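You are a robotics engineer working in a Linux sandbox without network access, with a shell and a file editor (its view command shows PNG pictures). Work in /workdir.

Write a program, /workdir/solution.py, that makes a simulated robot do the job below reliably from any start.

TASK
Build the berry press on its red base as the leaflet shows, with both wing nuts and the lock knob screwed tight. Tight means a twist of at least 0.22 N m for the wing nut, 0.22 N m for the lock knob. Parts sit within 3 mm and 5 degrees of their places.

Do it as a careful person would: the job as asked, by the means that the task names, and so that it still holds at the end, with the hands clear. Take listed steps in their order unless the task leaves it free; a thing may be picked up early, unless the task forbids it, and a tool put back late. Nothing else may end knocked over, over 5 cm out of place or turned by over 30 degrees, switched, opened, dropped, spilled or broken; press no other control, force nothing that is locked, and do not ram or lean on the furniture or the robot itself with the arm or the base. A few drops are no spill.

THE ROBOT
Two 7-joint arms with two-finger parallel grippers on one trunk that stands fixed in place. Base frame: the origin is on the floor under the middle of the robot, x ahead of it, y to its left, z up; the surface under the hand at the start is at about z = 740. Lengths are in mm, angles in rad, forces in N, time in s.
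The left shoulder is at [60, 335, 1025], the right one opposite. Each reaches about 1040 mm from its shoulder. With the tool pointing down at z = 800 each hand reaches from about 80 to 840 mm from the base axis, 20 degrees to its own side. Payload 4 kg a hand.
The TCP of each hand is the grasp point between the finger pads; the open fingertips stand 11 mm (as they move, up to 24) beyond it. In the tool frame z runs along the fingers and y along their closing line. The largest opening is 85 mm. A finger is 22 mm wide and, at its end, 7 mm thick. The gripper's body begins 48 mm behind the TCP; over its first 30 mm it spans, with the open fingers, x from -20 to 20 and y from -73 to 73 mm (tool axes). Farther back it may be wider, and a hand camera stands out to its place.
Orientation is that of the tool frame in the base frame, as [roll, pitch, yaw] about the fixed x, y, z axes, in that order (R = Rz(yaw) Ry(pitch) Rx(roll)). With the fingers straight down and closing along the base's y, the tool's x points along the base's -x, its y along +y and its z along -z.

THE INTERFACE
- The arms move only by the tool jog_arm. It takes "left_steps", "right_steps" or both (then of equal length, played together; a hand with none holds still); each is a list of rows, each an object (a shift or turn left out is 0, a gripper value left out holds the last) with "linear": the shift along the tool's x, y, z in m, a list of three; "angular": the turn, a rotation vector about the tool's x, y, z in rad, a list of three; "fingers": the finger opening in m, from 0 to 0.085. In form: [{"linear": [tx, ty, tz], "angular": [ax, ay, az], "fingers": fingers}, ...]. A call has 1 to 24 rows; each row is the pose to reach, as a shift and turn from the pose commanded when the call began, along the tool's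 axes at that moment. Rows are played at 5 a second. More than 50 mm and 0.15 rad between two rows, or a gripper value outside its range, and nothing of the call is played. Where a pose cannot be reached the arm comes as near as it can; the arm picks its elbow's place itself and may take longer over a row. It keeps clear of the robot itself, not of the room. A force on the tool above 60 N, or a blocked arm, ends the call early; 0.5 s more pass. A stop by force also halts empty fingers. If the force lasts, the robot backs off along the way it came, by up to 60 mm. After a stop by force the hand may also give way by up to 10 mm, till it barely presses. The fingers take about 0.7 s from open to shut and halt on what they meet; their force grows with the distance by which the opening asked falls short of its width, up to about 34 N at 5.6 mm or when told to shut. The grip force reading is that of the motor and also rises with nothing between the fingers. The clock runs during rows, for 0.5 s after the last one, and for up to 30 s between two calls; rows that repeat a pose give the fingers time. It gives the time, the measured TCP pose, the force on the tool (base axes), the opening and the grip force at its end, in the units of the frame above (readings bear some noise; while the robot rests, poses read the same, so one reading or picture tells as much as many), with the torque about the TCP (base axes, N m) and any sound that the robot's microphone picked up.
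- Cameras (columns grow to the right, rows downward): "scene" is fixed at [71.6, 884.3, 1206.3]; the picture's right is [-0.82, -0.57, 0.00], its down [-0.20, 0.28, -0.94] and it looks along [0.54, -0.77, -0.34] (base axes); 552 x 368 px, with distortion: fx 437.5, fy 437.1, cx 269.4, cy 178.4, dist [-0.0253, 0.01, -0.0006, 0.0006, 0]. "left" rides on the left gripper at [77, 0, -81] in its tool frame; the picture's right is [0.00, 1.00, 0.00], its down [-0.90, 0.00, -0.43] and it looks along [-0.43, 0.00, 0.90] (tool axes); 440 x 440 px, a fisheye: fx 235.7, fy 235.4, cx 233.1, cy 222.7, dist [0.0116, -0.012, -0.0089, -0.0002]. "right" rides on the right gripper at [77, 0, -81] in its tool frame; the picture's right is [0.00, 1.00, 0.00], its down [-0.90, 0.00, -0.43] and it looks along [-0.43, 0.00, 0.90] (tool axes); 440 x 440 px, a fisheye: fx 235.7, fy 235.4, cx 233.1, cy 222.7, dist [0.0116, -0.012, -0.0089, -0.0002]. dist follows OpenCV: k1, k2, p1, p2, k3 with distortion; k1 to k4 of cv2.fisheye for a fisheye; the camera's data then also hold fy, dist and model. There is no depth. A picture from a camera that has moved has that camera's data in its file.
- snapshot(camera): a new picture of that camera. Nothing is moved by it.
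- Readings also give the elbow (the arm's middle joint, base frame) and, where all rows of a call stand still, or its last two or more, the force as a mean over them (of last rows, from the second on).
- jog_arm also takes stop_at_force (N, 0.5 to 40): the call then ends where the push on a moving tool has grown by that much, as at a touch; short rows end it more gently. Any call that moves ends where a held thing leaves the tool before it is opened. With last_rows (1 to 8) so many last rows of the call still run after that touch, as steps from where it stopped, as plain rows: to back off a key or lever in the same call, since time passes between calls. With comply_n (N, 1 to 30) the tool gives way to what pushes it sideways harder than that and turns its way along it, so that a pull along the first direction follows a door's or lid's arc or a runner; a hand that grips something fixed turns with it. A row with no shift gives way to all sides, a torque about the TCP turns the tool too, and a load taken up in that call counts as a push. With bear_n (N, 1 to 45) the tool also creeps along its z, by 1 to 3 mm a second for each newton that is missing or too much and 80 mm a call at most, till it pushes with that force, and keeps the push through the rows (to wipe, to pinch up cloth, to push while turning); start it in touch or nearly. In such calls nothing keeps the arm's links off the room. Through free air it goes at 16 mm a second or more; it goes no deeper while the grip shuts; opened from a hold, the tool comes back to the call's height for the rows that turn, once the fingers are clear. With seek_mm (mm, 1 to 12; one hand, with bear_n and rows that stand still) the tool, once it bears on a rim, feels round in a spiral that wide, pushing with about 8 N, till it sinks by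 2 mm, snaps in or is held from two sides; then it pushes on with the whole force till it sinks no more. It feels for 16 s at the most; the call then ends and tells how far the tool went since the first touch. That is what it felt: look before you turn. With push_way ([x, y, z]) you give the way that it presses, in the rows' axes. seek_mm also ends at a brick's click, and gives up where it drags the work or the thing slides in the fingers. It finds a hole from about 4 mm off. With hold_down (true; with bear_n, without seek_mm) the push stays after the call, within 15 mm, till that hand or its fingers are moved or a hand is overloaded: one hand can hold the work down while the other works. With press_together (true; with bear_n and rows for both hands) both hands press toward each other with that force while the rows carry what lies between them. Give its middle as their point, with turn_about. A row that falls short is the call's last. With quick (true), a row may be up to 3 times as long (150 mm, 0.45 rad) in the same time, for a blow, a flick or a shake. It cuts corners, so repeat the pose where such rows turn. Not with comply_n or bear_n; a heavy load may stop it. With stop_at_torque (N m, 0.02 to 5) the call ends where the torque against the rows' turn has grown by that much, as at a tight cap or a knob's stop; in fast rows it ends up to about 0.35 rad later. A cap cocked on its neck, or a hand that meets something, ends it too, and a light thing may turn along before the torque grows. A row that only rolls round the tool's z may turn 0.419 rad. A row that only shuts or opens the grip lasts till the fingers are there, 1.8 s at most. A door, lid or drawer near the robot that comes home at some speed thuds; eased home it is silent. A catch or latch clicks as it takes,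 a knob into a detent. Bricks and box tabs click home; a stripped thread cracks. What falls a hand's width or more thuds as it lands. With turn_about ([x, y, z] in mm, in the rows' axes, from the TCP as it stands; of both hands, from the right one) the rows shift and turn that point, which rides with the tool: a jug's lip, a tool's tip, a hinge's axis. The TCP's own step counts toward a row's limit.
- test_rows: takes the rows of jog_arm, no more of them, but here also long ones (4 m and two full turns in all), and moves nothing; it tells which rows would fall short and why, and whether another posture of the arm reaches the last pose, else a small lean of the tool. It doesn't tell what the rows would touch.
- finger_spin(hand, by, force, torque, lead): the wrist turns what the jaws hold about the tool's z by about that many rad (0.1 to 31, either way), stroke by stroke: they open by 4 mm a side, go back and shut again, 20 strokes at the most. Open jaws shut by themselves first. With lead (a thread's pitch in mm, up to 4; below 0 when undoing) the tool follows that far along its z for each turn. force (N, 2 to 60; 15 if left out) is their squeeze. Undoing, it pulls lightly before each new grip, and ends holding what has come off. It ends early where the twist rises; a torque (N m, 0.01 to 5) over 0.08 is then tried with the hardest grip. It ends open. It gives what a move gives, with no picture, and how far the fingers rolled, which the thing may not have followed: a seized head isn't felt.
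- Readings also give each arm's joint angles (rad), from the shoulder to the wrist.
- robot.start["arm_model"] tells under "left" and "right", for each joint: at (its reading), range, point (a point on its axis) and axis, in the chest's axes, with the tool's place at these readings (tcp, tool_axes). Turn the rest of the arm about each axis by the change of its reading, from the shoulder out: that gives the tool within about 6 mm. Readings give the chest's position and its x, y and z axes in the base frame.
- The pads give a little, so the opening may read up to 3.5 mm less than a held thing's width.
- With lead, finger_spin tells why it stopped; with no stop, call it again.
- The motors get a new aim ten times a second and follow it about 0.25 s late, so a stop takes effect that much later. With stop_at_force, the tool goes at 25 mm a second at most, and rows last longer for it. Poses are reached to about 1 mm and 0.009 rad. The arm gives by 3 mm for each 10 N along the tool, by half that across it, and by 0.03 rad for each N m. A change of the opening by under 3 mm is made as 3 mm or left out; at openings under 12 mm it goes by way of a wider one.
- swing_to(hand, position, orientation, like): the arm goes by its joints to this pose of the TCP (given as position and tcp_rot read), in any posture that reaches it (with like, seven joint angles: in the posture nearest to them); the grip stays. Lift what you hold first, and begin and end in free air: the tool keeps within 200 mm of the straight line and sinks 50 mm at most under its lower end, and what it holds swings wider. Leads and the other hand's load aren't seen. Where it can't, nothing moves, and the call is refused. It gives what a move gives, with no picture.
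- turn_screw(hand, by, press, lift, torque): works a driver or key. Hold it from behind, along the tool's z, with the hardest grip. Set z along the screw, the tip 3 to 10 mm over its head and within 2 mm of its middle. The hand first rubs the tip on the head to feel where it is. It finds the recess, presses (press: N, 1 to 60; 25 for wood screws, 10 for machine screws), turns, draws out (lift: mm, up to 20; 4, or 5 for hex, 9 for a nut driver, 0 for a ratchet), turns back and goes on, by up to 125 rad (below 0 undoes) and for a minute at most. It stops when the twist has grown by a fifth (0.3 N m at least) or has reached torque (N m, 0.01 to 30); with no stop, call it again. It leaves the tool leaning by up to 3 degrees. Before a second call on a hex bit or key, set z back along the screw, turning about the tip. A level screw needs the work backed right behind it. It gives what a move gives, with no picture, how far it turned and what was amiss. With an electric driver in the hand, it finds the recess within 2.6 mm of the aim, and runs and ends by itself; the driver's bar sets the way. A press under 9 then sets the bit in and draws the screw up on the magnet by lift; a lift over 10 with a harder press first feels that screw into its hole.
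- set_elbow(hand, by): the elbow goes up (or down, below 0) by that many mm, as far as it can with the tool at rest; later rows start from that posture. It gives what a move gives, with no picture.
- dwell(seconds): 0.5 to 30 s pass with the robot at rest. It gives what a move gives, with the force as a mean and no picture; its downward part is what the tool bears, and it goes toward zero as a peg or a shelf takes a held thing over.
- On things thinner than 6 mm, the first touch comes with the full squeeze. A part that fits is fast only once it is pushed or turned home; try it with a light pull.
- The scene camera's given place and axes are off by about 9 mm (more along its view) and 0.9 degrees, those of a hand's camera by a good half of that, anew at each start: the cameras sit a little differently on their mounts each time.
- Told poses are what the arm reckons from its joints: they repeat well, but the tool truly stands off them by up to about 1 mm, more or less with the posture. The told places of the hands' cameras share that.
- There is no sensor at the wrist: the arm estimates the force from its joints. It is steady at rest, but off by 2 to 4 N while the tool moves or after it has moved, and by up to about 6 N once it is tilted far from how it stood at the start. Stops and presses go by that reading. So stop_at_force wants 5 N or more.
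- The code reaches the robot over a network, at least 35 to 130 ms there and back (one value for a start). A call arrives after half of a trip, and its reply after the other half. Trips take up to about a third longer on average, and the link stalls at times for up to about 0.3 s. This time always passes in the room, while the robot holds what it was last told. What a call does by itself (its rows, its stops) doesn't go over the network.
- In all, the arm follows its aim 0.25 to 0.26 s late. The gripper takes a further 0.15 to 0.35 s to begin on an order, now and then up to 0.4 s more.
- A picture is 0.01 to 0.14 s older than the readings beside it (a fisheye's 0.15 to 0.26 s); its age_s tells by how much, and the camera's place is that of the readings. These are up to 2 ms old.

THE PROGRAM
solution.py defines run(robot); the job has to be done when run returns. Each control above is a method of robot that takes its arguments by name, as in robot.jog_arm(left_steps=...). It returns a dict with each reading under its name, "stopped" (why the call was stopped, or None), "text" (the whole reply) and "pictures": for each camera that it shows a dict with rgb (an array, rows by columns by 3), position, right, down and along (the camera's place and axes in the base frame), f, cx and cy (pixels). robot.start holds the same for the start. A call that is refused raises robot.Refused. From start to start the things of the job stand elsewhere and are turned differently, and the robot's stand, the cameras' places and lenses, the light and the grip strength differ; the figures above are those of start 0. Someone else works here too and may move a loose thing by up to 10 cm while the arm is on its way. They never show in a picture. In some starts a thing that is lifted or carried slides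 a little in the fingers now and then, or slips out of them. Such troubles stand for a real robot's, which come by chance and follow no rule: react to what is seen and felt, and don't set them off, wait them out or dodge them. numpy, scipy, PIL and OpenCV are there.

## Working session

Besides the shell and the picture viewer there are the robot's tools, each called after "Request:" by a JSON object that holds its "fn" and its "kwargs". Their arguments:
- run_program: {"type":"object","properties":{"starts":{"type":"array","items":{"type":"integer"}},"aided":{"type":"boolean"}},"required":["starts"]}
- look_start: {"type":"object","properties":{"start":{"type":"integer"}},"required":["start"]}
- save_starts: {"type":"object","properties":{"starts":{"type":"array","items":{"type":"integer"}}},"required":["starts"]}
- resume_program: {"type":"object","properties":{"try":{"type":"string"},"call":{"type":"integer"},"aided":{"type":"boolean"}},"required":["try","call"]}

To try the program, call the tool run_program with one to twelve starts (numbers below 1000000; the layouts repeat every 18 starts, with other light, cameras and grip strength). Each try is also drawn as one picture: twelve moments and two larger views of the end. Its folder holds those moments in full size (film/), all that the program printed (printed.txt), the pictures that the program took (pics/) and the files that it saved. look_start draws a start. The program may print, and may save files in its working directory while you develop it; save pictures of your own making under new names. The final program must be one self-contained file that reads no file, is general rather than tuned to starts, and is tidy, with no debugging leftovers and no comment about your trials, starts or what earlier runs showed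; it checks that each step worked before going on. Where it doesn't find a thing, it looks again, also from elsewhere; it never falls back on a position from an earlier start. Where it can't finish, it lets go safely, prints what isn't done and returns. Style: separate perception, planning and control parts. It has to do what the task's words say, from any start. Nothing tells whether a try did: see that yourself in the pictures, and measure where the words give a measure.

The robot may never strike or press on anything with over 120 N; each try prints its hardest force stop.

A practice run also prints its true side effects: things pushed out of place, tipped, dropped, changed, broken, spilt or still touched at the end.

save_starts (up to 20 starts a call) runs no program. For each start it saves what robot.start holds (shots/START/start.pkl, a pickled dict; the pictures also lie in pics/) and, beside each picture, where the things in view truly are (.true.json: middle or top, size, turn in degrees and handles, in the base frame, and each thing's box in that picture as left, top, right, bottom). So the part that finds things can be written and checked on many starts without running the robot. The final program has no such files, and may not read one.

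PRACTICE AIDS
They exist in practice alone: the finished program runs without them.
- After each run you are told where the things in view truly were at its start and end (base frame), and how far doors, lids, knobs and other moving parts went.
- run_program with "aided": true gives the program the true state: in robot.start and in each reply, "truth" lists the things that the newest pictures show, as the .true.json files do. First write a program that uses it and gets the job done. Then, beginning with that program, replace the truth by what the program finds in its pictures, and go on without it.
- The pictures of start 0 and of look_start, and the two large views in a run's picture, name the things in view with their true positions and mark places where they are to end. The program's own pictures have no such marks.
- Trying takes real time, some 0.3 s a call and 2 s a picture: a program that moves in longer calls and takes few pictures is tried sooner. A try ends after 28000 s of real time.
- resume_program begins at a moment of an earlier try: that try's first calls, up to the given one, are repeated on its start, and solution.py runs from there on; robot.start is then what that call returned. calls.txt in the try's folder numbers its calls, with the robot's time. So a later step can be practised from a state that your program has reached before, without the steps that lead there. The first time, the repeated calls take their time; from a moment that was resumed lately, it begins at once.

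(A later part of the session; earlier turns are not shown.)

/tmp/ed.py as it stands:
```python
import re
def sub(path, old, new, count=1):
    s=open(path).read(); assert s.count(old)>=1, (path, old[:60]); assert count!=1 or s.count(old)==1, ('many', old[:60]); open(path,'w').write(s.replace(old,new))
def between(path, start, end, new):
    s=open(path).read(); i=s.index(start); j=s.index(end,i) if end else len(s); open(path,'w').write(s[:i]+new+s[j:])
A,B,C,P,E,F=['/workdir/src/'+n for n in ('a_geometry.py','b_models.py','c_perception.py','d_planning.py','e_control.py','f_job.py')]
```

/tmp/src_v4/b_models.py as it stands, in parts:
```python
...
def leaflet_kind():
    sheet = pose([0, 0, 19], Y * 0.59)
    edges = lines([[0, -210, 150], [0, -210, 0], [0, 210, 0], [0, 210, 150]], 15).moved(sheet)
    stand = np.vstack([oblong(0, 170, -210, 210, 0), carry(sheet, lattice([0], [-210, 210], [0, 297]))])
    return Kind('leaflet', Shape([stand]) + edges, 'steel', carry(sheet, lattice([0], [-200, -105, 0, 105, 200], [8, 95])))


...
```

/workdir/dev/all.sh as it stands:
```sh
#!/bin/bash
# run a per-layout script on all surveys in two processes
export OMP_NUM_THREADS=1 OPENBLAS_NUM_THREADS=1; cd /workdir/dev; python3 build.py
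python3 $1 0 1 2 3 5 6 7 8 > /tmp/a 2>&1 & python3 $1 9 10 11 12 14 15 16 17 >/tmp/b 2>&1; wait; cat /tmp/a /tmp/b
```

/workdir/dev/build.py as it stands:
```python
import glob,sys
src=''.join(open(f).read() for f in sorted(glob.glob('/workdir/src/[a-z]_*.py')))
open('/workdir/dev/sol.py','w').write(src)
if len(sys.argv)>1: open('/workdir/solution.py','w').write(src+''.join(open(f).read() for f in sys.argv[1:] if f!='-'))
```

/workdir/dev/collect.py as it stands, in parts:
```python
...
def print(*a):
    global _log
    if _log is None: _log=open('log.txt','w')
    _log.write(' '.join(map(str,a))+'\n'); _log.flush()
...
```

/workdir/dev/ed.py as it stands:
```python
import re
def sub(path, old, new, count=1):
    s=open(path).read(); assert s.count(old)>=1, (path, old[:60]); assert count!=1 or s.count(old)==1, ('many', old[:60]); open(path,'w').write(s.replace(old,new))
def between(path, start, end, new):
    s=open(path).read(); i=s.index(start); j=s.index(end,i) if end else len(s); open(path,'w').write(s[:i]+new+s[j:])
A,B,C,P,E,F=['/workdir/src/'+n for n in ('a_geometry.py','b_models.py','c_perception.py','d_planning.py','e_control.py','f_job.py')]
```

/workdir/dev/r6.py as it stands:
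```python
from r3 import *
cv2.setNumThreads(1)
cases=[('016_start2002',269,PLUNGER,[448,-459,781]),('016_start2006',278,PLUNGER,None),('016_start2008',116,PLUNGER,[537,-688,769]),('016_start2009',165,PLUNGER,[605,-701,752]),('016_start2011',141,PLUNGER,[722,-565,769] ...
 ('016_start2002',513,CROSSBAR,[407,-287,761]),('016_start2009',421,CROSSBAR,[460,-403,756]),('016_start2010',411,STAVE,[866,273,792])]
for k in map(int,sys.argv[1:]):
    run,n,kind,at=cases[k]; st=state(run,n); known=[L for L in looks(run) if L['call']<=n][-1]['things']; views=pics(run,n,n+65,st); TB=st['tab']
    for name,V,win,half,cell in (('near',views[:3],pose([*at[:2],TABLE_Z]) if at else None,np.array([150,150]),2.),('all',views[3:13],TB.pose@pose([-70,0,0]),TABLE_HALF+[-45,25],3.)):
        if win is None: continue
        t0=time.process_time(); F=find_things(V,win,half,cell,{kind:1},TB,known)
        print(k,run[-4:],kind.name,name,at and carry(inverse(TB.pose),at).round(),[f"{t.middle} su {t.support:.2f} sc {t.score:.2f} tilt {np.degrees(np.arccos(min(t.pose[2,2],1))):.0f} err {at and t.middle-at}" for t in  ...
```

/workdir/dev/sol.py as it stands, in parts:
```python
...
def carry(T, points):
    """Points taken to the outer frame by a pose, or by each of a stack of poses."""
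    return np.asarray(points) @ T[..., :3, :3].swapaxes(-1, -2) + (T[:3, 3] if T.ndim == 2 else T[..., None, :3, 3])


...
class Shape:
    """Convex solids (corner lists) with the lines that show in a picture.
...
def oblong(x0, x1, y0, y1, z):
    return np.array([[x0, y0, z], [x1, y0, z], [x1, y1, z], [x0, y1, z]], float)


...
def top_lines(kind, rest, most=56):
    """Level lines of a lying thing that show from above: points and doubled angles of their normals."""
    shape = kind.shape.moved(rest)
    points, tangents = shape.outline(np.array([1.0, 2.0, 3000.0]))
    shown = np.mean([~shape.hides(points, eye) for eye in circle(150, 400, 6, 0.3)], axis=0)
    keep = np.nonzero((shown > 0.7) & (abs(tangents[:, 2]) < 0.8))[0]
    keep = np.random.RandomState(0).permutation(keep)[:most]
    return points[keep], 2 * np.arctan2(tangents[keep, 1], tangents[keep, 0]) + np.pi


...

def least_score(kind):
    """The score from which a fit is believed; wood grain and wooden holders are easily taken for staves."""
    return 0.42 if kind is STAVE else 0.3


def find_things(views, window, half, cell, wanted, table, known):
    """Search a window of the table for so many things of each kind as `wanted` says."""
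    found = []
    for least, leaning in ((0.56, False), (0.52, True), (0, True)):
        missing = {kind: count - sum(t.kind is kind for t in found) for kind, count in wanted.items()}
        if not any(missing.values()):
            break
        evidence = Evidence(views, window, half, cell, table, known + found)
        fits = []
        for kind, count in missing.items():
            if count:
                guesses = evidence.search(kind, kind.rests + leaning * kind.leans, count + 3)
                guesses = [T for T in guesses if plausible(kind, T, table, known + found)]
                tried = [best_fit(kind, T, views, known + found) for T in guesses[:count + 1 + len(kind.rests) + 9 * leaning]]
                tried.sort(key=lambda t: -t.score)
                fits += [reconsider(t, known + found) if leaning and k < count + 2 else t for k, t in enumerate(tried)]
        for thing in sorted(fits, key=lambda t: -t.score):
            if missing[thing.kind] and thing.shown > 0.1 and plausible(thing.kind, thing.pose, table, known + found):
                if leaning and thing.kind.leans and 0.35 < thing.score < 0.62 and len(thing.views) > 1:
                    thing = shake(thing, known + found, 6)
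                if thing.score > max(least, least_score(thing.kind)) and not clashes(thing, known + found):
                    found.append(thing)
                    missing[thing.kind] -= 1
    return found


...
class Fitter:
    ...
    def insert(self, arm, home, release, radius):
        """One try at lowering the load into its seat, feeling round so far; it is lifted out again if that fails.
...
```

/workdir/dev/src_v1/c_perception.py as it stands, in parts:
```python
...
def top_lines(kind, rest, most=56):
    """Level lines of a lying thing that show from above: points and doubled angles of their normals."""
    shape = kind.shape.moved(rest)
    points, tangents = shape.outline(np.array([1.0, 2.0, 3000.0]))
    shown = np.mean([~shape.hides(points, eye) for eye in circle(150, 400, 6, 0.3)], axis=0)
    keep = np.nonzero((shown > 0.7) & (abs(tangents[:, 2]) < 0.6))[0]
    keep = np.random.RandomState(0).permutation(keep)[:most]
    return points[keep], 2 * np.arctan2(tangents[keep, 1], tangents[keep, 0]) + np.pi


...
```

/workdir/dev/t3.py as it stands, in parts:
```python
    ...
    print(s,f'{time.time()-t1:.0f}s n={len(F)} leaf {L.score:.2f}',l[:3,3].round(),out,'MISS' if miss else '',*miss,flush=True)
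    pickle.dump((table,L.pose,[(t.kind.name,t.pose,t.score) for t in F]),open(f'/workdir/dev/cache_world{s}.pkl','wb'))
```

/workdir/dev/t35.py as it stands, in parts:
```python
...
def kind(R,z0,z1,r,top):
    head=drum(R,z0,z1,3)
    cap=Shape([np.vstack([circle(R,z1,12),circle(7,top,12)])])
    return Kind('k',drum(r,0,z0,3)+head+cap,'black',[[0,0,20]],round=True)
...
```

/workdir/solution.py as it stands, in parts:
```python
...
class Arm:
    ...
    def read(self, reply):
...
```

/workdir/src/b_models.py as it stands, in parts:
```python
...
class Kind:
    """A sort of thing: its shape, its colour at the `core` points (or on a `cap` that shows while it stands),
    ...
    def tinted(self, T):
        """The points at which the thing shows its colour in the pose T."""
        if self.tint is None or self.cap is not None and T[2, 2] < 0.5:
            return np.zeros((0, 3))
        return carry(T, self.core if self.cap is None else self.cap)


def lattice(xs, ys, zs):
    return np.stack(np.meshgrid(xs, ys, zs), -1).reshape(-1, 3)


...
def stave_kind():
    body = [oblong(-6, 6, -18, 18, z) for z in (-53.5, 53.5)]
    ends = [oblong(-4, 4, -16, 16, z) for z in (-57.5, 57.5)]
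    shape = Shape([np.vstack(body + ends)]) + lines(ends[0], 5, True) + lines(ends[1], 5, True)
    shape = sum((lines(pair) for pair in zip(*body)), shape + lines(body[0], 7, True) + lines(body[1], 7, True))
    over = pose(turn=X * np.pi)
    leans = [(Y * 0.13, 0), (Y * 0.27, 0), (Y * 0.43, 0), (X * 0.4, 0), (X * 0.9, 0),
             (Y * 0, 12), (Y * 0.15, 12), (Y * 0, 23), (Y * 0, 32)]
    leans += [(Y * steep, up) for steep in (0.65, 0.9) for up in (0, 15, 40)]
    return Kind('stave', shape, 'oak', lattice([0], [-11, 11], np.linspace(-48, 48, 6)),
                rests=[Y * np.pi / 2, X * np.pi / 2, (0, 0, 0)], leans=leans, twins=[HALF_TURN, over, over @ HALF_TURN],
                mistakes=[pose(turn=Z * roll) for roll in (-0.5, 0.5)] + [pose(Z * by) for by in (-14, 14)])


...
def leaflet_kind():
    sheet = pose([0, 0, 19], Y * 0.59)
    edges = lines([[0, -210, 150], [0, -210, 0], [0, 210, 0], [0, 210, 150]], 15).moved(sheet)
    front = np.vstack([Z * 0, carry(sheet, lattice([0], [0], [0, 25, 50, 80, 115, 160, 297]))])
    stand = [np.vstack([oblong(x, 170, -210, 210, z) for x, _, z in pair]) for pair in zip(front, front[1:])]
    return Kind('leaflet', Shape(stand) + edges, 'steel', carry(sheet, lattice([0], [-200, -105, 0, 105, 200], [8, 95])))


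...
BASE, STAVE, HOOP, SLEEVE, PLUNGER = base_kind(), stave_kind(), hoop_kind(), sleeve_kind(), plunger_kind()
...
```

```bash
cd /workdir/dev; cat > /tmp/e1.py <<'EOF'
import sys; sys.path.insert(0,'/workdir/dev')
from ed import *
sub(C,"(abs(tangents[:, 2]) < 0.8)","(abs(tangents[:, 2]) < 0.6)")
sub(B,"    leans += [(Y * steep, up) for steep in (0.65, 0.9) for up in (0, 15, 40)]\n","")
sub(B,"""    front = np.vstack([Z * 0, carry(sheet, lattice([0], [0], [0, 25, 50, 80, 115, 160, 297]))])
    stand = [np.vstack([oblong(x, 170, -210, 210, z) for x, _, z in pair]) for pair in zip(front, front[1:])]
    return Kind('leaflet', Shape(stand) + edges,""","""    stand = np.vstack([oblong(0, 170, -210, 210, 0), carry(sheet, lattice([0], [-210, 210], [0, 297]))])
    return Kind('leaflet', Shape([stand]) + edges,""")
sub(C,'''def least_score(kind):
    """The score from which a fit is believed; wood grain and wooden holders are easily taken for staves."""
    return 0.42 if kind is STAVE else 0.3''','''def least_score(thing):
    """The score from which a fit is believed. It is higher where no colour backs it, and for staves,
    for which wood grain and wooden holders are easily taken."""
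    return 0.42 if thing.kind is STAVE or not len(thing.kind.tinted(thing.pose)) else 0.3''')
sub(C,"least_score(thing.kind))","least_score(thing))")
EOF
python3 /tmp/e1.py; grep -n "least_score" ../src/*.py; sed -n 60,200p ../src/b_models.py
```

```text
../src/c_perception.py:467:def least_score(thing):
../src/c_perception.py:493:                if thing.score > max(least, least_score(thing)) and not clashes(thing, known + found):
../src/e_control.py:228:                room.things = room.without(thing) + [fresh] * int(fresh.score > least_score(thing.kind))
    post = post.moved(pose([POST_X, 0, 0])) + box(84, 122, -14, 14, 30, 50).plain()
    leg = Shape([np.vstack([circle(10.5, 0, 8) + 97 * X, oblong(57, 79, -10, 10, 33)])]).moved(pose(turn=Z * np.pi / 4))
    lip = np.array([[-16, -84, 38], [-9, -109, 37], [9, -109, 37], [16, -84, 38]], float)
    spout = Shape([np.vstack([lip, lip - 6 * Z])]) + lines(lip)
    core = np.vstack([circle(65, 60, 8), lattice([-118, -94, 94, 118], [-9, 9], [45]), lattice([-5, 5], [-104, -96], [35])])
    shape = slot.repeated(8) + tray + post.repeated(2) + leg.repeated(4) + spout
    return Kind('base', shape, 'red', core)


def stave_kind():
    body = [oblong(-6, 6, -18, 18, z) for z in (-53.5, 53.5)]
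    ends = [oblong(-4, 4, -16, 16, z) for z in (-57.5, 57.5)]
    shape = Shape([np.vstack(body + ends)]) + lines(ends[0], 5, True) + lines(ends[1], 5, True)
    shape = sum((lines(pair) for pair in zip(*body)), shape + lines(body[0], 7, True) + lines(body[1], 7, True))
    over = pose(turn=X * np.pi)
    leans = [(Y * 0.13, 0), (Y * 0.27, 0), (Y * 0.43, 0), (X * 0.4, 0), (X * 0.9, 0),
             (Y * 0, 12), (Y * 0.15, 12), (Y * 0, 23), (Y * 0, 32)]
    return Kind('stave', shape, 'oak', lattice([0], [-11, 11], np.linspace(-48, 48, 6)),
                rests=[Y * np.pi / 2, X * np.pi / 2, (0, 0, 0)], leans=leans, twins=[HALF_TURN, over, over @ HALF_TURN],
                mistakes=[pose(turn=Z * roll) for roll in (-0.5, 0.5)] + [pose(Z * by) for by in (-14, 14)])


def hoop_kind():
    shape = (tube(54.5, 71.5, 19, 23, 24) + tube(69, 72.3, 0, 19, 24)
             + ring(54.5, 23) + ring(71.5, 23) + ring(72.3, 0, 10))
    return Kind('hoop', shape, 'steel', circle(63, 22, 12), leans=[(Y * 0.12, 0), (Y * 0.3, 0), (Y * 0, 32)], round=True)


def sleeve_kind():
    wall = drum(46.5, 0, 125)
    shape = tube(43, 46.5, 0, 125, 24) + Shape(marks=wall.marks, rounds=wall.rounds) + ring(43, 125) + ring(43, 0)
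    return Kind('sleeve', shape, None, np.vstack([circle(44.7, z, 6) for z in (5, 120)]), rests=[(0, 0, 0), Y * np.pi / 2],
                twins=[pose(Z * 125, X * np.pi)], round=True)


def plunger_kind():
    stem = drum(15.3, 15, 125)
    shape = drum(41.7, 0, 15, sides=24) + Shape(stem.solids, rounds=stem.rounds) + drum(16, 125, 128, 3)
    core = np.vstack([circle(25, 8, 6), lattice([0], [0], [35, 65, 95, 120])])
    return Kind('plunger', shape, 'steel', core, rests=[(0, 0, 0), Y * 1.8], leans=[(Y * 1.57, 0), (Y * 1.3, 0)],
                mistakes=[pose(Z * by) for by in (-36, -24, -12, 12, 24, 36)], round=True, cap=circle(7, 128, 4))


def crossbar_kind():
    holes = ring(4.3, 31, 2).moved(pose([POST_X, 0, 0])).repeated(2)
    spindle = (drum(7, 0, 16) + drum(14, 31, 37, 3) + drum(7, 37, 66) + drum(11, 66, 70, 3)
               + box(-5, 5, -5, 5, 70, 85) + drum(3, 85, 99, 3))
    core = lattice([-90, -65, -40, 40, 65, 90, -117, 117], [-7, 7], [25])
    return Kind('crossbar', box(-121, 121, -15, 15, 16, 31, 7) + holes + spindle, 'red', core,
                rests=[(0, 0, 0), X * np.pi / 2], twins=[HALF_TURN],
                leans=[(X * 0, 10), (X * 0.25, 6), (X * 0.6, 0), (Y * 0.13, 0)],
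                mistakes=[turned(np.eye(4), X * k * np.pi / 4, 23.5 * Z) for k in range(1, 8)])


def nut_kind():
    outline = [(8.6, 3.4), (18.5, 8.1), (21.8, 20.7), (16.8, 24.5), (8.4, 13)]
    faces = [[[x, y, z] for x, z in outline] for y in (-1.7, 1.7)]
    wing = Shape([np.vstack(faces)]) + lines(faces[0], 2.5) + lines(faces[1], 2.5)
    shape = drum(9.2, 0, 13, 2.5, 16) + ring(4.5, 0, 2.5) + ring(4.5, 13, 2.5) + wing.repeated(2)
    core = [[x * s, 0, z] for x, z in ((5, 3), (6, 9), (13, 10), (16, 14), (17, 19)) for s in (-1, 1)]
    on_side = [(pose(turn=X * np.pi / 2) @ pose(turn=Z * roll))[:3, :3] for roll in (0, NUT_ROLL, -NUT_ROLL)]
    return Kind('wing nut', shape, 'brass', core, rests=[*on_side, (0, 0, 0), X * np.pi], twins=[HALF_TURN])


def handle_kind():
    rod = along_x(drum(3.8, 11.5, 50), 9.25)
    arm = Shape(rod.solids, rounds=rod.rounds) + ball(9, [58, 0, 9.25])
    hole = lines(oblong(-5.2, 5.2, -5.2, 5.2, 0), 3, True) + lines(oblong(-5.2, 5.2, -5.2, 5.2, 18.5), 3, True)
    core = np.vstack([lattice([-8, 8], [-8, 8], [12]), lattice([-61, -55, 55, 61], [-3, 3], [9.25])])
    over = pose([0, 0, 18.5], X * np.pi)
    return Kind('handle', box(-11.5, 11.5, -11.5, 11.5, 0, 18.5, 4) + hole + arm.repeated(2), 'black', core,
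                rests=[(0, 0, 0), X * np.pi / 2], leans=[(Y * 0.1, 0), (Y * 0.3, 0), (Y * 0, 32)],
                twins=[HALF_TURN, over, over @ HALF_TURN])


def knob_kind():
    dome = Shape([np.vstack([circle(14.4, 24.1, 12), circle(7, 27.5, 12)])])
    core = np.vstack([circle(10, 20, 6), [[0, 0, 20], [0, 0, 5]]])
    return Kind('lock knob', drum(7.7, 0, 13.8, 3) + drum(14.4, 13.8, 24.1, 3) + dome, 'black', core,
                rests=[(0, 0, 0), X * np.pi, Y * 1.12], round=True)


def rack_kind():
    socket = box(-12.5, 12.5, -24.4, 24.4, 9.6, 31.6).plain()
    socket += lines(oblong(-12.5, 12.5, -24.4, 24.4, 31.6), 9, True) + lines(oblong(-7.3, 7.3, -19.3, 19.3, 31.6), 9, True)
    sockets = (socket.moved(pose(at)) for at in lattice([-63, -21, 21, 63], [-34, 34], [0]))
    return Kind('rack', sum(sockets, box(-81.5, 81.5, -62, 62, 0, 9.6, 12)), None,
                lattice([-70, 0, 70], [-50, 0, 50], [5]), twins=[HALF_TURN])


def rest_kind():
    shape = box(-81, 81, -24, 24, 0, 5) + box(59, 81, -24, 24, 5, 25).repeated(2)
    return Kind('rest', shape, None, lattice([-70, -25, 25, 70], [-18, 18], [3]), twins=[HALF_TURN])


def leaflet_kind():
    sheet = pose([0, 0, 19], Y * 0.59)
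    edges = lines([[0, -210, 150], [0, -210, 0], [0, 210, 0], [0, 210, 150]], 15).moved(sheet)
    stand = np.vstack([oblong(0, 170, -210, 210, 0), carry(sheet, lattice([0], [-210, 210], [0, 297]))])
    return Kind('leaflet', Shape([stand]) + edges, 'steel', carry(sheet, lattice([0], [-200, -105, 0, 105, 200], [8, 95])))


def table_kind():
    x, y = TABLE_HALF
    strips = lines([[-x, 560, 0], [x, 560, 0]], 15).repeated(2)
    return Kind('table', box(-x, x, -y, y, -30, 0).plain() + lines(oblong(-x, x, -y, y, 0), 15, True) + strips, None, [0, 0, -9])


BASE, STAVE, HOOP, SLEEVE, PLUNGER = base_kind(), stave_kind(), hoop_kind(), sleeve_kind(), plunger_kind()
CROSSBAR, NUT, HANDLE, KNOB = crossbar_kind(), nut_kind(), handle_kind(), knob_kind()
RACK, REST, LEAFLET, TABLE = rack_kind(), rest_kind(), leaflet_kind(), table_kind()
FRAME = Kind('frame', BASE.shape + CROSSBAR.shape.moved(pose(Z * BAR_HEIGHT)), 'red', BASE.core)
STOCK = {BASE: 1, HOOP: 1, CROSSBAR: 1, SLEEVE: 1, PLUNGER: 1, RACK: 1, HANDLE: 1, KNOB: 1, NUT: 2, STAVE: 8, REST: 1}


def fingertip(width):
    """How far the fingertips stand beyond the TCP at this opening."""
    return np.sqrt(57.5 ** 2 - (37 - (85.4 - width) / 2) ** 2) - 33


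def finger_links(width):
    """One finger's links as (y, z) end points with their half widths in x."""
    y, tip = width / 2, fingertip(width)
    elbow = np.interp(width, [0, 36, 56, 85], [55, 60, 62, 62]), np.interp(width, [0, 36, 56, 85], [-62, -72, -77, -87])
    return [((y + 13, tip - 42), (y + 26, tip - 50), 14), ((y + 26, tip - 52), elbow, 14),
            ((13, -77), (y + 7.5, tip - 44.5), 19.5), (elbow, (31, -84), 14)]


@functools.lru_cache(maxsize=None)
def gripper_shape(width):
    """The part of the gripper that can hide things from a camera, in the tool frame."""
    y, tip = width / 2, fingertip(width)
    solids = [lattice([-11, 11], [y, y + 7], [tip - 37.5, tip]), lattice([-8, 8], [y + 6, y + 13.5], [tip - 45, tip - 6])]
    for a, b, half in finger_links(width):
        solids.append(np.array([[x, end[0] + dy, end[1] + dz] for x in (-half, half) for end in (a, b)
                                for dy, dz, _ in circle(6.5, 0, 6)]))
    palm = np.vstack([oblong(-15, 15, -23, 23, -48), oblong(-22, 22, -42, 42, -80), oblong(-38, 38, -42, 42, -105)])
    return Shape(solids).repeated(2) + Shape([palm]) + drum(45, -330, -105).plain()
```

```bash
cd /workdir; cat src/e_control.py
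```

```text
# ======================================================================================
# Control: the arms, their travel through the room, and looking around
# ======================================================================================

class Mishap(Exception):
    """A step went wrong; it can be tried again."""


class Load:
    """A thing in a hand: its pose in the tool frame, the width that is held and the opening that frees it."""

    def __init__(self, kind, held, width, opening):
        self.kind, self.held, self.width, self.opening = kind, held, width, opening

    @property
    def grasp(self):
        return Grasps([inverse(self.held)], [self.width], [self.opening], [0.0])


class Arm:
    """One arm: its readings, its camera, and what it holds. Moves start from the measured pose."""

    def __init__(self, robot, side):
        self.robot, self.side, self.chain = robot, side, Chain(robot.start, side)
        self.mount, self.gain = CAMERA, np.ones(3)
        self.load, self.parked = None, False
        self.read(robot.start)

    def read(self, reply):
        def reading(name):
            return np.array(reply[f'{self.side}_{name}'], float)

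        self.pose = pose(reading('position'), Rotation.from_euler('xyz', reading('tcp_rot')).as_matrix())
        self.posture, self.width = reading('joint angles'), float(reading('gripper_width'))
        self.force, self.moment = reading('contact_force'), reading('moment')
        self.stopped = reply.get('stopped')

    @property
    def load_points(self):
        if not self.load:
            return np.zeros((0, 3))
        skin = self.load.kind.skin
        return carry(self.load.held, skin[::len(skin) // 200 + 1])

    @property
    def carried(self):
        return Thing(self.load.kind, self.pose @ self.load.held)

    @property
    def holds(self):
        return bool(self.load) and self.width > 0.4 * self.load.width

    def jog(self, moves, fingers=None, **options):
        """One call of rows, given as poses in the tool frame; tells whether it ran to its end."""
        rows = [{'linear': (T[:3, 3] / 1000).tolist(), 'angular': turn_between(np.eye(4), T).tolist()} for T in moves]
        for row in rows if fingers is not None else ():
            row['fingers'] = float(min(fingers, 85)) / 1000
        try:
            self.read(self.robot.jog_arm(**{f'{self.side}_steps': rows}, **options))
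        except self.robot.Refused as refusal:
            raise Mishap(f'the move was refused ({refusal})') from None
        return not self.stopped

    def play(self, path, fingers=None, **options):
        """Jog through the poses; tells whether the hand got to the last one."""
        for part in np.array_split(path, (len(path) + 23) // 24) if len(path) else ():
            if not self.jog(inverse(self.pose) @ part, fingers, **options):
                return False
            if norm((self.pose - part[-1])[:3, 3]) > 6.5:
                return False
        return True

    def go(self, goal, step=STEP, **options):
        return self.play(stepped([self.pose, goal], step, TURN), **options)

    def roll(self, angle, step=ROLL, **options):
        """Turn the hand about its fingers' axis."""
        angles = np.linspace(0, angle, int(abs(angle) / step) + 2)[1:]
        return self.jog([pose(turn=Z * a) for a in angles], **options)

    def grip(self, width):
        for _ in range(3):
            before = self.width
            self.jog([np.eye(4)] * 2, width)
            if abs(self.width - width) < 2 or abs(self.width - before) < 1:
                break

    def seek(self, radius):
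        """Press the load down and feel round for the hole that it belongs in."""
        self.jog([np.eye(4)] * 3, bear_n=8, seek_mm=radius, push_way=(-Z @ self.pose[:3, :3]).tolist())

    def swing(self, goal, posture, halvings=3):
        """Go to a pose by the joints, in shorter legs where that is refused; tells whether the hand got there."""
        R = goal[:3, :3]
        angles = [np.arctan2(R[2, 1], R[2, 2]), np.arctan2(-R[2, 0], np.hypot(R[0, 0], R[1, 0])), np.arctan2(R[1, 0], R[0, 0])]
        try:
            self.read(self.robot.swing_to(hand=self.side, position=goal[:3, 3].tolist(), orientation=[float(a) for a in angles],
                                          like=posture.tolist()))
        except self.robot.Refused as refusal:
            self.stopped, half = str(refusal), (self.posture + posture) / 2
            legs = (self.chain.forward(half[None])[0][0], half), (goal, posture)
            return halvings > 0 and all(self.swing(*leg, halvings - 1) for leg in legs)
        return not self.stopped

    def rest(self, seconds=0.5):
        self.read(self.robot.dwell(seconds=seconds))

    def picture(self):
        self.rest()
        return self.robot.snapshot(camera=self.side)['pictures'][self.side]

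    def view_of(self, picture, tool, width):
        view = View(picture, camera_pose(picture, tool, self.mount), [(round(width), tool)])
        view.gain = self.gain
        return view

    def look(self):
        return self.view_of(self.picture(), self.pose, self.width)


class Crew:
    """Both arms; one works while the other is parked."""

    def __init__(self, robot):
        self.arms = [Arm(robot, side) for side in SIDES]
        self.room = Room(guess_table(robot.start['pictures'].values()), self.arms)

    def travel(self, arm, goal, posture, onward=(), fingers=None):
        for other in self.arms:
            if other is not arm:
                self.park(other)
        arm.parked = False
        self.follow(arm, goal, posture, onward, fingers)

    def follow(self, arm, goal, posture, onward=(), fingers=None):
        width = round(max(arm.width, fingers or 0))
        route = self.room.route(arm, goal, posture, onward, width)
        path = self.room.way_to_the_open(arm, width) if route is None else None
        if path is not None and arm.play(path):
            route = self.room.route(arm, goal, posture, onward, width)
        if route is None or not (arm.play(route[0], fingers) and all(arm.swing(*stop) for stop in route[1])):
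            if not arm.load or route is None or arm.holds:
                self.room.failures.append(onward[0] if len(onward) else goal)
            raise Mishap('no free route' if route is None else f'halted on the way ({arm.stopped})')
        if fingers is not None and abs(arm.width - fingers) > 2:
            arm.grip(fingers)

    def park(self, arm):
        if not arm.parked:
            self.follow(arm, *self.room.homes[arm])
            arm.parked = True


class Lookout:
    """Takes the hands' cameras where they are needed and keeps the room's things up to date."""

    STATIONS = [(-190, 450), (60, 450), (60, 225), (-190, 225), (-190, 0), (60, 0),
                (60, -225), (-190, -225), (-190, -430), (60, -430)]

    def __init__(self, crew):
        self.crew, self.room, self.arms = crew, crew.room, crew.arms
        self.fixed, self.doubted, self.rounds = [], [], 0

    @property
    def missing(self):
        present = [thing.kind for thing in self.room.things] + [arm.load.kind for arm in self.arms if arm.load]
        return {kind: count - present.count(kind) for kind, count in STOCK.items() if count > present.count(kind)}

    def visit(self, way):
        """Go to a vantage and take a picture there; nothing if that fails."""
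        if way is None:
            return []
        try:
            self.crew.travel(way.arm, way.tool, way.posture, fingers=85)
        except Mishap:
            return []
        return [(way.arm, way.arm.picture(), way.arm.pose)]

    def tour(self, stations):
        """Pictures from over the stations; each arm takes those that are nearer to it."""
        eyes = carry(self.room.table.pose, stations)
        nearest = np.argmin([norm(eyes - arm.chain.shoulder) for arm in self.arms], axis=0)
        shots = []
        for k, arm in enumerate(self.arms):
            for eye in eyes[nearest == k]:
                shots += self.visit(self.room.overhead([arm], eye))
        return shots

    def views_of(self, shots):
        views = [arm.view_of(picture, tool, 85) for arm, picture, tool in shots]
        for view in views:
            view.balance(self.room.table.pose)
        return views

    def first_survey(self):
        """Find the cameras' places on the hands, the table, and all that is on it."""
        room = self.room
        room.floor = TABLE_Z + 235
        shots = self.tour([(*station, 365) for station in self.STATIONS])
        for arm in self.arms[::-1]:
            middle = np.clip(carry(inverse(room.table.pose), arm.chain.shoulder + 450 * X)[:2], [-200, -300], [-100, 300])
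            for shift in lattice([-50, 50], [0, -110, 110], [380]):
                if sum(shot[0] is arm for shot in shots) < 7:
                    shots += self.visit(room.overhead([arm], carry(room.table.pose, np.r_[middle, 0] + shift)))
            arm.mount = calibrate_mount([picture for owner, picture, _ in shots if owner is arm])
        room.floor = TABLE_Z
        room.table.fit(self.views_of(shots), [20, 20, 0.01, 1e-4, 1e-4, 0.05], widths=(8, 6, 4, 3, 2, 1))
        views = self.views_of(shots)
        for arm in self.arms:
            arm.gain = np.median([view.gain for view, shot in zip(views, shots) if shot[0] is arm], axis=0)
        room.things = [find_leaflet(views, room.table)]
        self.search_table(views)
        self.search_hiders(set(self.missing) - {REST})
        for bar in [thing for thing in room.things if thing.kind is CROSSBAR and REST in self.missing]:
            room.things.append(Thing(REST, aimed(np.r_[bar.middle[:2], TABLE_Z], Z, bar.pose[:3, 0])))

    def search_table(self, views):
        self.search(views, self.room.table.pose @ pose([-70, 0, 0]), TABLE_HALF + [-45, 25], 3.0)

    def search(self, views, window, half, cell):
        """Check the loose things in a window against new views, then look there for what is missing."""
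        room = self.room
        for thing in room.without(*self.fixed):
            if thing.kind in PARTS and (abs(carry(inverse(window), thing.middle)[:2]) < half).all():
                fresh = best_fit(thing.kind, thing.pose, views, room.without(thing))
                room.things = room.without(thing) + [fresh] * int(fresh.score > least_score(thing.kind))
        phantoms = [thing for thing in self.doubted if sum(norm(thing.middle - other.middle) < 12 for other in self.doubted) > 2]
        room.things += find_things(views, window, half, cell, self.missing, room.table, room.things + phantoms)
        for thing in room.without(*self.fixed):
            settle(thing, room.without(thing))

    def around(self, target, distance, count, skip=()):
        """Views of a spot from several sides."""
        shots, eyes = [], []
        for _ in range(count):
            way = self.room.viewpoint(self.arms, target, distance, eyes, skip)
            eyes += [way.eye] if way else []
            shots += self.visit(way)
        return self.views_of(shots)

    def search_near(self, spot):
        spot = np.r_[spot[:2], TABLE_Z]
        views = self.around(spot, 320, 3)
        if views:
            self.search(views, pose(spot), np.array([150, 150]), 2.0)

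    def search_everywhere(self, kind):
        """Look for a missing thing: all over the table, then closely round the things that may hide it."""
        self.rounds += 1
        shift = 45 * heading(2.4 * self.rounds) + 380 * Z
        self.search_table(self.views_of(self.tour([shift + [x, y, 0] for x, y in self.STATIONS])))
        self.search_hiders({kind})

    def search_hiders(self, kinds):
        for kind in (BASE, RACK, HOOP, CROSSBAR, SLEEVE, PLUNGER):
            for hider in [thing for thing in self.room.without(*self.fixed) if thing.kind is kind and kinds & set(self.missing)]:
                self.search_near(hider.middle)
```

```bash
cd /workdir/dev; sed -i 's/fresh.score > least_score(thing.kind))/fresh.score > least_score(fresh))/' ../src/e_control.py; cat t3.py; mkdir -p /tmp/cw; cp cache_world*.pkl /tmp/cw/; time ./all.sh t3.py 2>&1 | tail -60
```

```text
from data import *
from sol import *
cv2.setNumThreads(1)
for s in map(int,sys.argv[1:]):
    table,V=survey(s); t0=time.time(); tr=truth(s)
    TB=Thing(TABLE,table).fit(V,[20,20,.01,1e-4,1e-4,.05],widths=(8,6,4,3,2,1)); table=TB.pose
    V=[v for v in V if sum(w.side==v.side for w in V)>2]
    L=find_leaflet(V,TB); t1=time.time()
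    F=find_things(V,table@pose([-70,0,0]),TABLE_HALF+[-45,25],3.0,STOCK,TB,[L]); out=''
    for th in sorted(F,key=lambda t:t.kind.name):
        c=th.middle; d=[norm(c-t['centre']) for t in tr if t['kind']==th.kind.name]; bad=d and min(d)>3.5
        if bad or th.score<.5: out+=f" {th.kind.name.split()[-1][:3]} {th.score:.2f}"+(f"/d{min(d):.0f}@{c.round()}" if bad else '')
    l=inverse(table)@L.pose
    miss=[(t['kind'],t['centre']) for t in tr if not any(norm(th.middle-t['centre'])<15 and th.kind.name==t['kind'] for th in F)]+[k.name for k in(REST,RACK,KNOB) if not any(t.kind is k for t in F)]
    print(s,f'{time.time()-t1:.0f}s n={len(F)} leaf {L.score:.2f}',l[:3,3].round(),out,'MISS' if miss else '',*miss,flush=True)
    pickle.dump((table,L.pose,[(t.kind.name,t.pose,t.score) for t in F]),open(f'/workdir/dev/cache_world{s}.pkl','wb'))
0 15s n=19 leaf 0.71 [130. -26. -15.]  
1 24s n=19 leaf 0.77 [129. -33. -15.]  
2 19s n=18 leaf 0.70 [105.  72. -14.]  MISS rest
3 27s n=18 leaf 0.83 [ 96.  60. -15.]  MISS rest
5 35s n=18 leaf 0.70 [ 97. -48. -15.]  sta 0.68/d4@[695. 173. 747.] MISS rest
6 32s n=19 leaf 0.67 [123. -35. -14.]  
7 40s n=18 leaf 0.88 [117.  39. -14.]  MISS rest
8 14s n=19 leaf 0.74 [119.  11. -15.]  
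9 28s n=19 leaf 0.69 [126.  -3. -14.]  
10 38s n=19 leaf 0.73 [107. 105. -14.]  sta 0.49 
11 24s n=19 leaf 0.77 [119.  76. -14.]  
12 24s n=19 leaf 0.74 [104.  -0. -14.]  
14 16s n=19 leaf 0.65 [108. -32. -14.]  
15 42s n=18 leaf 0.80 [134.  65. -15.]  MISS ('stave', [556.0, 41.0, 746.0])
16 29s n=18 leaf 0.84 [110. -82. -15.]  MISS rest
17 33s n=19 leaf 0.68 [128. -23. -14.]  
real	4m7.447s
user	7m41.064s
sys	0m2.066s
```

```bash
cd /workdir/dev; (python3 r6.py 1 4 6 > /tmp/r6.out 2>&1); cat /tmp/r6.out; cat wrap.py; timeout 450 ./all.sh dry.py 2>&1 | tail -40
```

```text
1 2006 plunger all None ['[858.73 130.94 769.48] su 0.48 sc 0.48 tilt 103 err None'] 19.3s
4 2011 plunger near [ -23. -535.   29.] ['[ 722.25 -563.56  770.45] su 0.57 sc 0.57 tilt 103 err [0.25 1.44 1.45]'] 1.2s
4 2011 plunger all [ -23. -535.   29.] ['[ 721.85 -565.03  769.92] su 0.59 sc 0.59 tilt 103 err [-0.15 -0.03  0.92]'] 3.1s
6 2009 crossbar near [-285. -323.   16.] ['[ 460.77 -402.07  756.76] su 0.64 sc 0.57 tilt 87 err [0.77 0.93 0.76]'] 1.7s
6 2009 crossbar all [-285. -323.   16.] [] 27.8s


# ---------------- dev wrapper (never in the final program) ----------------
import os, pickle, time, traceback, warnings, glob
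warnings.simplefilter('ignore')
np.set_printoptions(suppress=True, precision=1, linewidth=250)
START = int(os.getcwd().split('start')[1].split('_')[0]) if 'start' in os.getcwd() else -1
KINDS = {k.name: k for k in [*STOCK, LEAFLET, TABLE]}
NAMES = {'base':'base','stave':'stave','hoop':'hoop','sleeve':'sleeve','plunger':'plunger','crossbar':'crossbar','nut':'wing nut','handle':'handle','knob':'lock knob','rack':'rack','rest':'rest'}
class D: n = 0; t = 0; truth = []; job = None; looks = []; depth = 0; resume = None; all_truth = {}; t0 = time.process_time()
def log(*a):
    with open('log.txt', 'a') as f: print(f'[{D.n} {D.t:.0f}s]', *a, file=f)
def tilt(T): return round(np.degrees(np.arccos(np.clip(-T[2, 2], -1, 1))))
def vs(thing):
    c = [t for t in D.truth if NAMES.get(t['name'].split()[-1]) == thing.kind.name]
    if not c: return 'no truth'
    t = min(c, key=lambda t: norm(t['centre'] - thing.middle))
    yaw = np.degrees(np.arctan2(thing.pose[1, 0], thing.pose[0, 0]))
    return f"est-true {thing.middle - t['centre']} tilt {np.degrees(np.arccos(np.clip(thing.pose[2,2],-1,1))):.0f}/{t['tilt']} yaw {yaw:.0f}/{t['yaw']:.0f}"
class Proxy:
    def __init__(s, robot): s.r = robot; s.Refused = robot.Refused; s.start = robot.start
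    def __getattr__(s, name):
        def call(**kw):
            reply = getattr(s.r, name)(**kw)
            D.n += 1; D.t = reply.get('time_s', D.t); D.reply = reply
            if reply.get('truth'): D.truth = reply['truth']
            side = kw.get('hand') or ('left' if 'left_steps' in kw else 'right' if 'right_steps' in kw else None)
            with open('calls.log', 'a') as f:
                opts = {k: (np.round(v, 2).tolist() if not isinstance(v, (str, bool)) else v) for k, v in kw.items() if 'steps' not in k and k not in ('like', 'orientation')}
                more = ''
                if side:
                    g = lambda k: np.array(reply[f'{side}_{k}'])
                    more = f"{side[0]} {len(kw.get(side + '_steps', []))} p{g('position')} F{g('contact_force')} M{g('moment').tolist()} w{g('gripper_width')}/{g('grasp_force')} q7 {g('joint angles')[6]}"
                print(D.n, f'{D.t:.1f}', name, opts or '', more, (reply.get('stopped') or '')[:110], file=f)
            return reply
        return call
def things_state(things): return [(t.kind.name, t.pose.copy(), t.support, t.colour, t.shown) for t in things]
def save_state(job, name):
    st = dict(call=D.n, start={k: v for k, v in job.arms[0].robot.start.items() if k != 'truth'}, table=job.room.table.pose, things=things_state(job.room.things),
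              fitted=[job.room.things.index(t) for t in job.fitted if t in job.room.things], tight=[job.room.things.index(t) for t in job.tight], views=[t.views[:3] if t not in job.fitted else [] for t in job.room.things],
              arms=[(a.mount, a.gain, a.parked, None, a.load and (a.load.kind.name, a.load.held, a.load.width, a.load.opening)) for a in job.arms])
    st['views'] = [[v.__dict__ for v in vs_] for vs_ in st['views']]
    pickle.dump(st, open(f'state_{D.n}.pkl', 'wb')); log('STATE', name, f'cpu {time.process_time() - D.t0:.0f}')
def load_state(robot, st):
    now = robot.start; robot.start = st['start']; job = Job(robot); D.n = st['call']
    job.room.table.pose = st['table']
    for (n, T, su, co, sh), views in zip(st['things'], st['views']):
        t = Thing(KINDS[n], T); t.support, t.colour, t.shown = su, co, sh; job.room.things.append(t)
        for d in views: v = View.__new__(View); v.__dict__.update(d); t.views.append(v)
    job.fitted.extend(job.room.things[k] for k in st['fitted']); job.tight.extend(job.room.things[k] for k in st['tight'])
    for a, (m, g, p, aim, load) in zip(job.arms, st['arms']):
        a.mount, a.gain, a.parked = m, g, p
        a.load = load and Load(KINDS[load[0]], *load[1:]); a.rest()
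    return job
def after(cls, name, say):
    old = getattr(cls, name)
    def new(*a, **k):
        r = old(*a, **k); m = say(r, *a, **k)
        if m: log(m)
        return r
    setattr(cls, name, new)
def before(cls, name, say):
    old = getattr(cls, name)
    def new(*a, **k):
        m = say(*a, **k)
        if m: log(m)
        return old(*a, **k)
    setattr(cls, name, new)
def keep_look(view, arm):
    arm.rest()
    d = {k: v for k, v in view.__dict__.items()}
    d['rgb'] = cv2.imencode('.png', view.rgb)[1]
    pickle.dump(dict(call=D.n, view=d, side=arm.side, tool=arm.pose, things=things_state(D.job.room.things), truth=D.truth,
                     load=arm.load and (arm.load.kind.name, arm.load.held, arm.load.width)), open('looks.pkl', 'ab'))
after(Arm, 'look', keep_look)
before(Mishap, '__init__', lambda s, m: 'MISHAP ' + m)
before(Job, 'fetch', lambda s, p: f'FETCH {p.thing.kind.name} at {p.thing.middle} {p.arm.side} tilt {tilt(p.tool)} w {p.width} cost {p.cost:.1f} direct {getattr(p, "direct", None)} moves {len(p.moves)} {(p.moves[-1] @ p.tool - p.tool)[:3, 3]}')
after(Job, 'confirm', lambda r, s, arm, t: f' confirm moved {norm(carry(r, t.middle) - t.middle):.1f} turn {np.degrees(norm(turn_between(np.eye(4), r))):.1f} {vs(t)}')
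_fih = fit_in_hand
def fit_in_hand(kind, T, tool, *a, **k):
    t = _fih(kind, T, tool, *a, **k)
    log(f' in hand support {t.support:.2f} shown {t.shown:.2f} moved {(t.middle - carry(T, kind.middle)) @ tool[:3, :3]} turn {np.degrees(turn_between(T, t.pose)) @ tool[:3, :3]} {vs(t)}'); return t
_fst = fit_standing
def fit_standing(kind, T, *a):
    t = _fst(kind, T, *a); log(f' press support {t.support:.2f} shown {t.shown:.2f} moved {t.middle - carry(T, kind.middle)} {vs(t)}'); return t
_fot = fit_on_thread
def fit_on_thread(kind, T, *a):
    t = _fot(kind, T, *a); log(f' on thread score {t.score:.2f} shown {t.shown:.2f} moved {t.middle - carry(T, kind.middle)} {vs(t)}'); return t
_wr = Job.wrench
def _wrench(arm, o):
    n = D.n; r = _wr(arm, o); log(f' WRENCH {r} calls {D.n - n} {vs([t for t in D.job.fitted if t.kind is NUT][-1])}'); return r
Job.wrench = staticmethod(_wrench)
before(Job, 'find_on_thread', lambda s, arm, t, top, doubt: f' turns {s.turns[t]:.1f}' + ' DOUBT' * int(doubt))
def _cap(s, *a, **k):
    if D.t > 3600: raise Stuck('dev time cap')
before(Job, 'advance', _cap)
before(Room, 'way_to_the_open', lambda s, arm, w: f'TO THE OPEN {arm.side} {arm.posture}')
after(Room, 'hemmed_in', lambda r, s, t, b: r and f'HEMMED {t.kind.name} {t.middle}')
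before(Job, 'release', lambda s, arm, *a: f' release at {arm.carried.middle} tool tilt {tilt(arm.pose)} F {arm.force}')
before(Job, 'set_down', lambda s, arm, *a: 'SET DOWN')
before(Lookout, 'search_near', lambda s, spot, *a: f'SEARCH NEAR {spot}')
before(Lookout, 'search_everywhere', lambda s, kind: f'SEARCH EVERYWHERE {kind.name}')
after(Lookout, 'search', lambda r, s, *a: f' missing { {k.name: n for k, n in s.missing.items()} }')
_fos = fit_on_seat
def fit_on_seat(kind, T, views, others):
    t = _fos(kind, T, views, others); log(f' on seat support {t.support:.2f} shown {t.shown:.2f} views {len(views)} misfit {misfit(kind, t.pose, T):.2f} moved {t.middle - carry(T, kind.middle)} {vs(t)}'); return t
before(Job, 'shove', lambda s, p: f'SHOVE {p.thing.kind.name} at {p.thing.middle} {p.arm.side} tilt {tilt(p.tool)} slide {p.moves[-1][:3, 3]} to {carry(p.end, p.thing.kind.middle)}')
after(Room, 'best_twist', lambda p, *a: f'TWIST {p and (p.arm.side, tilt(p.tool), p.posture)}')
after(Arm, 'seek', lambda r, s, radius: f' SEEK {radius} {(s.stopped or "")[30:60]}')
after(Job, 'fit', lambda r, s, kind: save_state(s, kind.name))
after(Lookout, 'first_survey', lambda r, s: save_state(D.job, 'survey'))
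def plan(job): job.build()
def summary():
    L = open('log.txt').read().splitlines()
    print(' | '.join((l.split('] ', 1)[1].replace('MISHAP ', '').replace('the ', '').strip()[:34] if 'left the tool' not in l else 'SLIP') for l in L if 'MISHAP' in l or ' turns' in l or 'DROP' in l)[:500], f'| {D.t:.0f}s')
def run(robot):
    cv2.setNumThreads(1)
    robot = Proxy(robot)
    try:
        if D.resume:
            job = D.job = load_state(robot, pickle.load(open(D.resume, 'rb')))
            Lookout.first_survey = lambda s: None
        else:
            job = D.job = Job(robot)
        plan(job)
        job.withdraw()
    except Stuck as e:
        log('STUCK', e); print('STUCK', e); job.withdraw()
    except Exception:
        log(traceback.format_exc()); print('CRASH', traceback.format_exc()[-300:])
    log(f'END cpu {time.process_time() - D.t0:.0f}'); summary()
```

```bash
sleep 100; ps aux | grep dry.py | head; cat /tmp/a /tmp/b | cut -c1-250
```

```text
agent    11073  0.0  0.0   4320  2584 ?        S    14:09   0:00 grep dry.py
0 shots 10 survey 40s total 671s cpu 53 swings 15 short 0 stave:l52/w36/c0.1>38 stave:l20/w36/c0.4>70 stave:l20/w36/c-0.4>20 stave:l64/w36/c2.3>30 stave:l38/w36/c3.0>52 stave:l38/w36/c3.9>52 stave:l10/w36/c4.2/moves2:20>80T stave:l10/w12/c-0.3>10 SHO
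1 shots 9 survey 36s total 674s cpu 56 swings 8 short 0 stave:r52/w36/c-0.9>38 stave:l19/w36/c2.3>70 stave:l20/w36/c2.4>70 stave:l30/w36/c2.5>60 stave:l38/w36/c3.2>52 stave:r38/w36/c3.6>52 stave:l20/w36/c4.3>70T stave:r20/w12/c-2.3>20 stave:l20/w36/c
2 shots 10 survey 40s total 710s cpu 64 swings 24 short 0 stave:r20/w36/c0.4>70 stave:r20/w36/c2.3>70 stave:r30/w36/c3.0>60 stave:l30/w36/c2.7>60 stave:l30/w36/c3.4>60 stave:l38/w36/c3.6>52 stave:l20/w36/c3.4>70T stave:l10/w12/c-0.4>10 SHOVEtave[831.
3 shots 10 survey 37s total 762s cpu 109 swings 28 short 0 stave:r30/w36/c5.1>60T stave:r10/w36/c0.8/moves5:40>10T SHOVEtave[659. 135.][-28.   0.]t20 stave:l0/w36/c-2.3>0 stave:l55/w36/c0.1>38 stave:r30/w36/c1.3>60 stave:l30/w36/c1.4/moves2:40>60 sta
5 shots 10 survey 38s total 728s cpu 65 swings 13 short 0 stave:l10/w36/c5.9>80T stave:r20/w36/c1.0>70 stave:l0/w36/c-0.1>0 stave:l30/w36/c1.9>60 stave:l28/w36/c2.8>52 stave:l20/w36/c3.2>70T stave:l20/w36/c-2.8>20 stave:l52/w36/c4.1>38 stave:l20/w36/
6 shots 10 survey 36s total 679s cpu 44 swings 9 short 0 stave:l20/w36/c0.3>20 stave:l3/w36/c1.6>70 stave:l44/w36/c1.6>38 stave:l30/w36/c3.2>60 stave:r38/w36/c3.4>52 stave:l38/w36/c4.1>52T stave:l20/w12/c0.3>20 stave:r43/w36/c5.7>38T stave:l30/w12/c1
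7 shots 10 survey 45s total 705s cpu 45 swings 19 short 0 stave:r38/w36/c0.6>52 stave:l22/w36/c1.3>60 stave:l25/w36/c1.2>70 stave:l20/w12/c2.4>70 stave:r30/w36/c2.8>60 stave:r60/w36/c3.1>30 stave:l20/w36/c4.0>70T stave:l10/w12/c-0.6>10 stave:l30/w36/
9 shots 10 survey 39s total 652s cpu 79 swings 5 short 0 stave:r30/w36/c0.2>60 stave:l60/w36/c1.7>30 stave:l10/w36/c-0.3>10 stave:l20/w36/c3.0>70 stave:l38/w36/c2.9>52 stave:r38/w36/c3.3>52 stave:l52/w36/c4.2>38T stave:l10/w12/c-0.0>10 stave:l22/w36/
10 shots 9 survey 35s total 656s cpu 61 swings 14 short 0 stave:r30/w36/c-0.1>60 stave:r40/w12/c0.5>40 stave:r20/w36/c2.0>70 stave:r52/w36/c3.1>38 stave:r38/w36/c3.5>52 stave:r10/w36/c4.1>80T stave:r0/w12/c-4.2>0 stave:r33/w36/c4.9>60T stave:r0/w12/c
11 shots 10 survey 36s total 700s cpu 65 swings 4 short 0 stave:l30/w36/c1.1>60 stave:l35/w36/c0.5>30 stave:l30/w36/c2.2>60 stave:r30/w36/c2.7>60 stave:r30/w36/c2.6>60 stave:l20/w36/c4.0>70T stave:r10/w12/c0.4>10 stave:l20/w36/c5.0>70T stave:r20/w12/
12 shots 10 survey 38s total 737s cpu 61 swings 28 short 0 stave:l0/w36/c1.0/moves8:31>0T stave:l20/w36/c-0.0>70 stave:l33/w36/c1.8>52 stave:l30/w36/c2.7>60 stave:l20/w36/c4.1>70 stave:l10/w36/c4.7>90T stave:l20/w36/c-0.4>20 stave:l38/w36/c3.3>52 sta
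14 shots 10 survey 38s total 747s cpu 48 swings 25 short 0 g nut:r16/w44/c12.1>16T stave:r20/w36/c-0.7>70 stave:r30/w36/c0.5>60 stave:l0/w36/c1.6>90 stave:l20/w36/c2.6>70 stave:l30/w36/c3.0>60 stave:l38/w36/c3.9>52T stave:l20/w12/c0.0>20 stave:l30/w3
15 shots 9 survey 35s total 662s cpu 41 swings 19 short 0 stave:l20/w12/c-1.3>20 stave:l10/w36/c1.9/moves2:20>80 stave:l20/w36/c2.7>70 stave:l38/w36/c2.2>52 stave:l30/w36/c3.0>60 stave:l38/w36/c3.2>52 stave:l38/w36/c4.6>52T stave:l20/w12/c0.4>20 hoop
16 shots 9 survey 31s total 741s cpu 70 swings 10 short 0 stave:l30/w36/c0.3>60 stave:l52/w36/c2.3>38 stave:l20/w36/c2.5>70 stave:l38/w36/c3.1>52 stave:l30/w36/c3.3>60T stave:l0/w12/c-0.9>0 stave:l20/w36/c3.8>70T stave:l10/w36/c-0.6>10 stave:l30/w36/
```

```bash
cd /workdir; cat /tmp/a /tmp/b | grep -c -i -E "stuck|mishap|Traceback"; cat /tmp/a /tmp/b | grep -o -i -E ".{30}(stuck|mishap).{60}" | head; cat /tmp/a /tmp/b | awk '{print $1, $(NF-2), $(NF-1), $NF}'; python3 dev/build.py dev/wrap.py; tail -5 solution.py
```

```text
0
0 andle:r24/w23/c1.1>24 knob:l24/w29/c1.1>24 TWl12
1 andle:r12/w23/c0.6>12 knob:l24/w29/c1.2>24 TWl12
2 andle:r24/w23/c0.5>24 knob:l12/w29/c1.0>12 TWl9
3 andle:r12/w23/c0.9>12 knob:l24/w29/c1.2>24 TWr9
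5 andle:r12/w23/c-1.3>12 knob:l12/w29/c1.1>12 TWr3
6 andle:r12/w23/c0.4>12 knob:r24/w29/c0.7>24 TWr12
7 andle:r24/w23/c1.3>24 knob:l12/w29/c0.7>12 TWl6
9 andle:l12/w23/c0.5>12 knob:l24/w29/c0.6>24 TWl12
10 andle:r0/w23/c-1.1>0 knob:r12/w29/c0.0>12 TWr0
11 andle:r36/w23/c0.3>36 knob:l36/w29/c1.9>36 TWr12
12 andle:l12/w23/c0.2>12 knob:l24/w29/c0.6>24 TWl15
14 andle:r12/w23/c2.1>12 knob:l24/w29/c1.2>24 TWr9
15 andle:r24/w23/c1.3>24 knob:l12/w29/c0.9>12 TWl9
16 andle:l0/w23/c-0.1>0 knob:l12/w29/c0.0>12 TWl0
    except Stuck as e:
        log('STUCK', e); print('STUCK', e); job.withdraw()
    except Exception:
        log(traceback.format_exc()); print('CRASH', traceback.format_exc()[-300:])
    log(f'END cpu {time.process_time() - D.t0:.0f}'); summary()
```

```bash
cd /workdir; ps aux | grep -c "[p]ython3"; rm -rf /tmp/src_v5; cp -r src /tmp/src_v5; python3 dev/build.py dev/wrap.py; python3 -c "import ast;ast.parse(open('solution.py').read());print('ok')"; grep -c "x3\|DROP" solution.py; df -h /workdir | tail -1; du -sh runs
```

```text
1
ok
1
/dev/vda        252G  9.0G   73G  12% /
7.5G	runs
```

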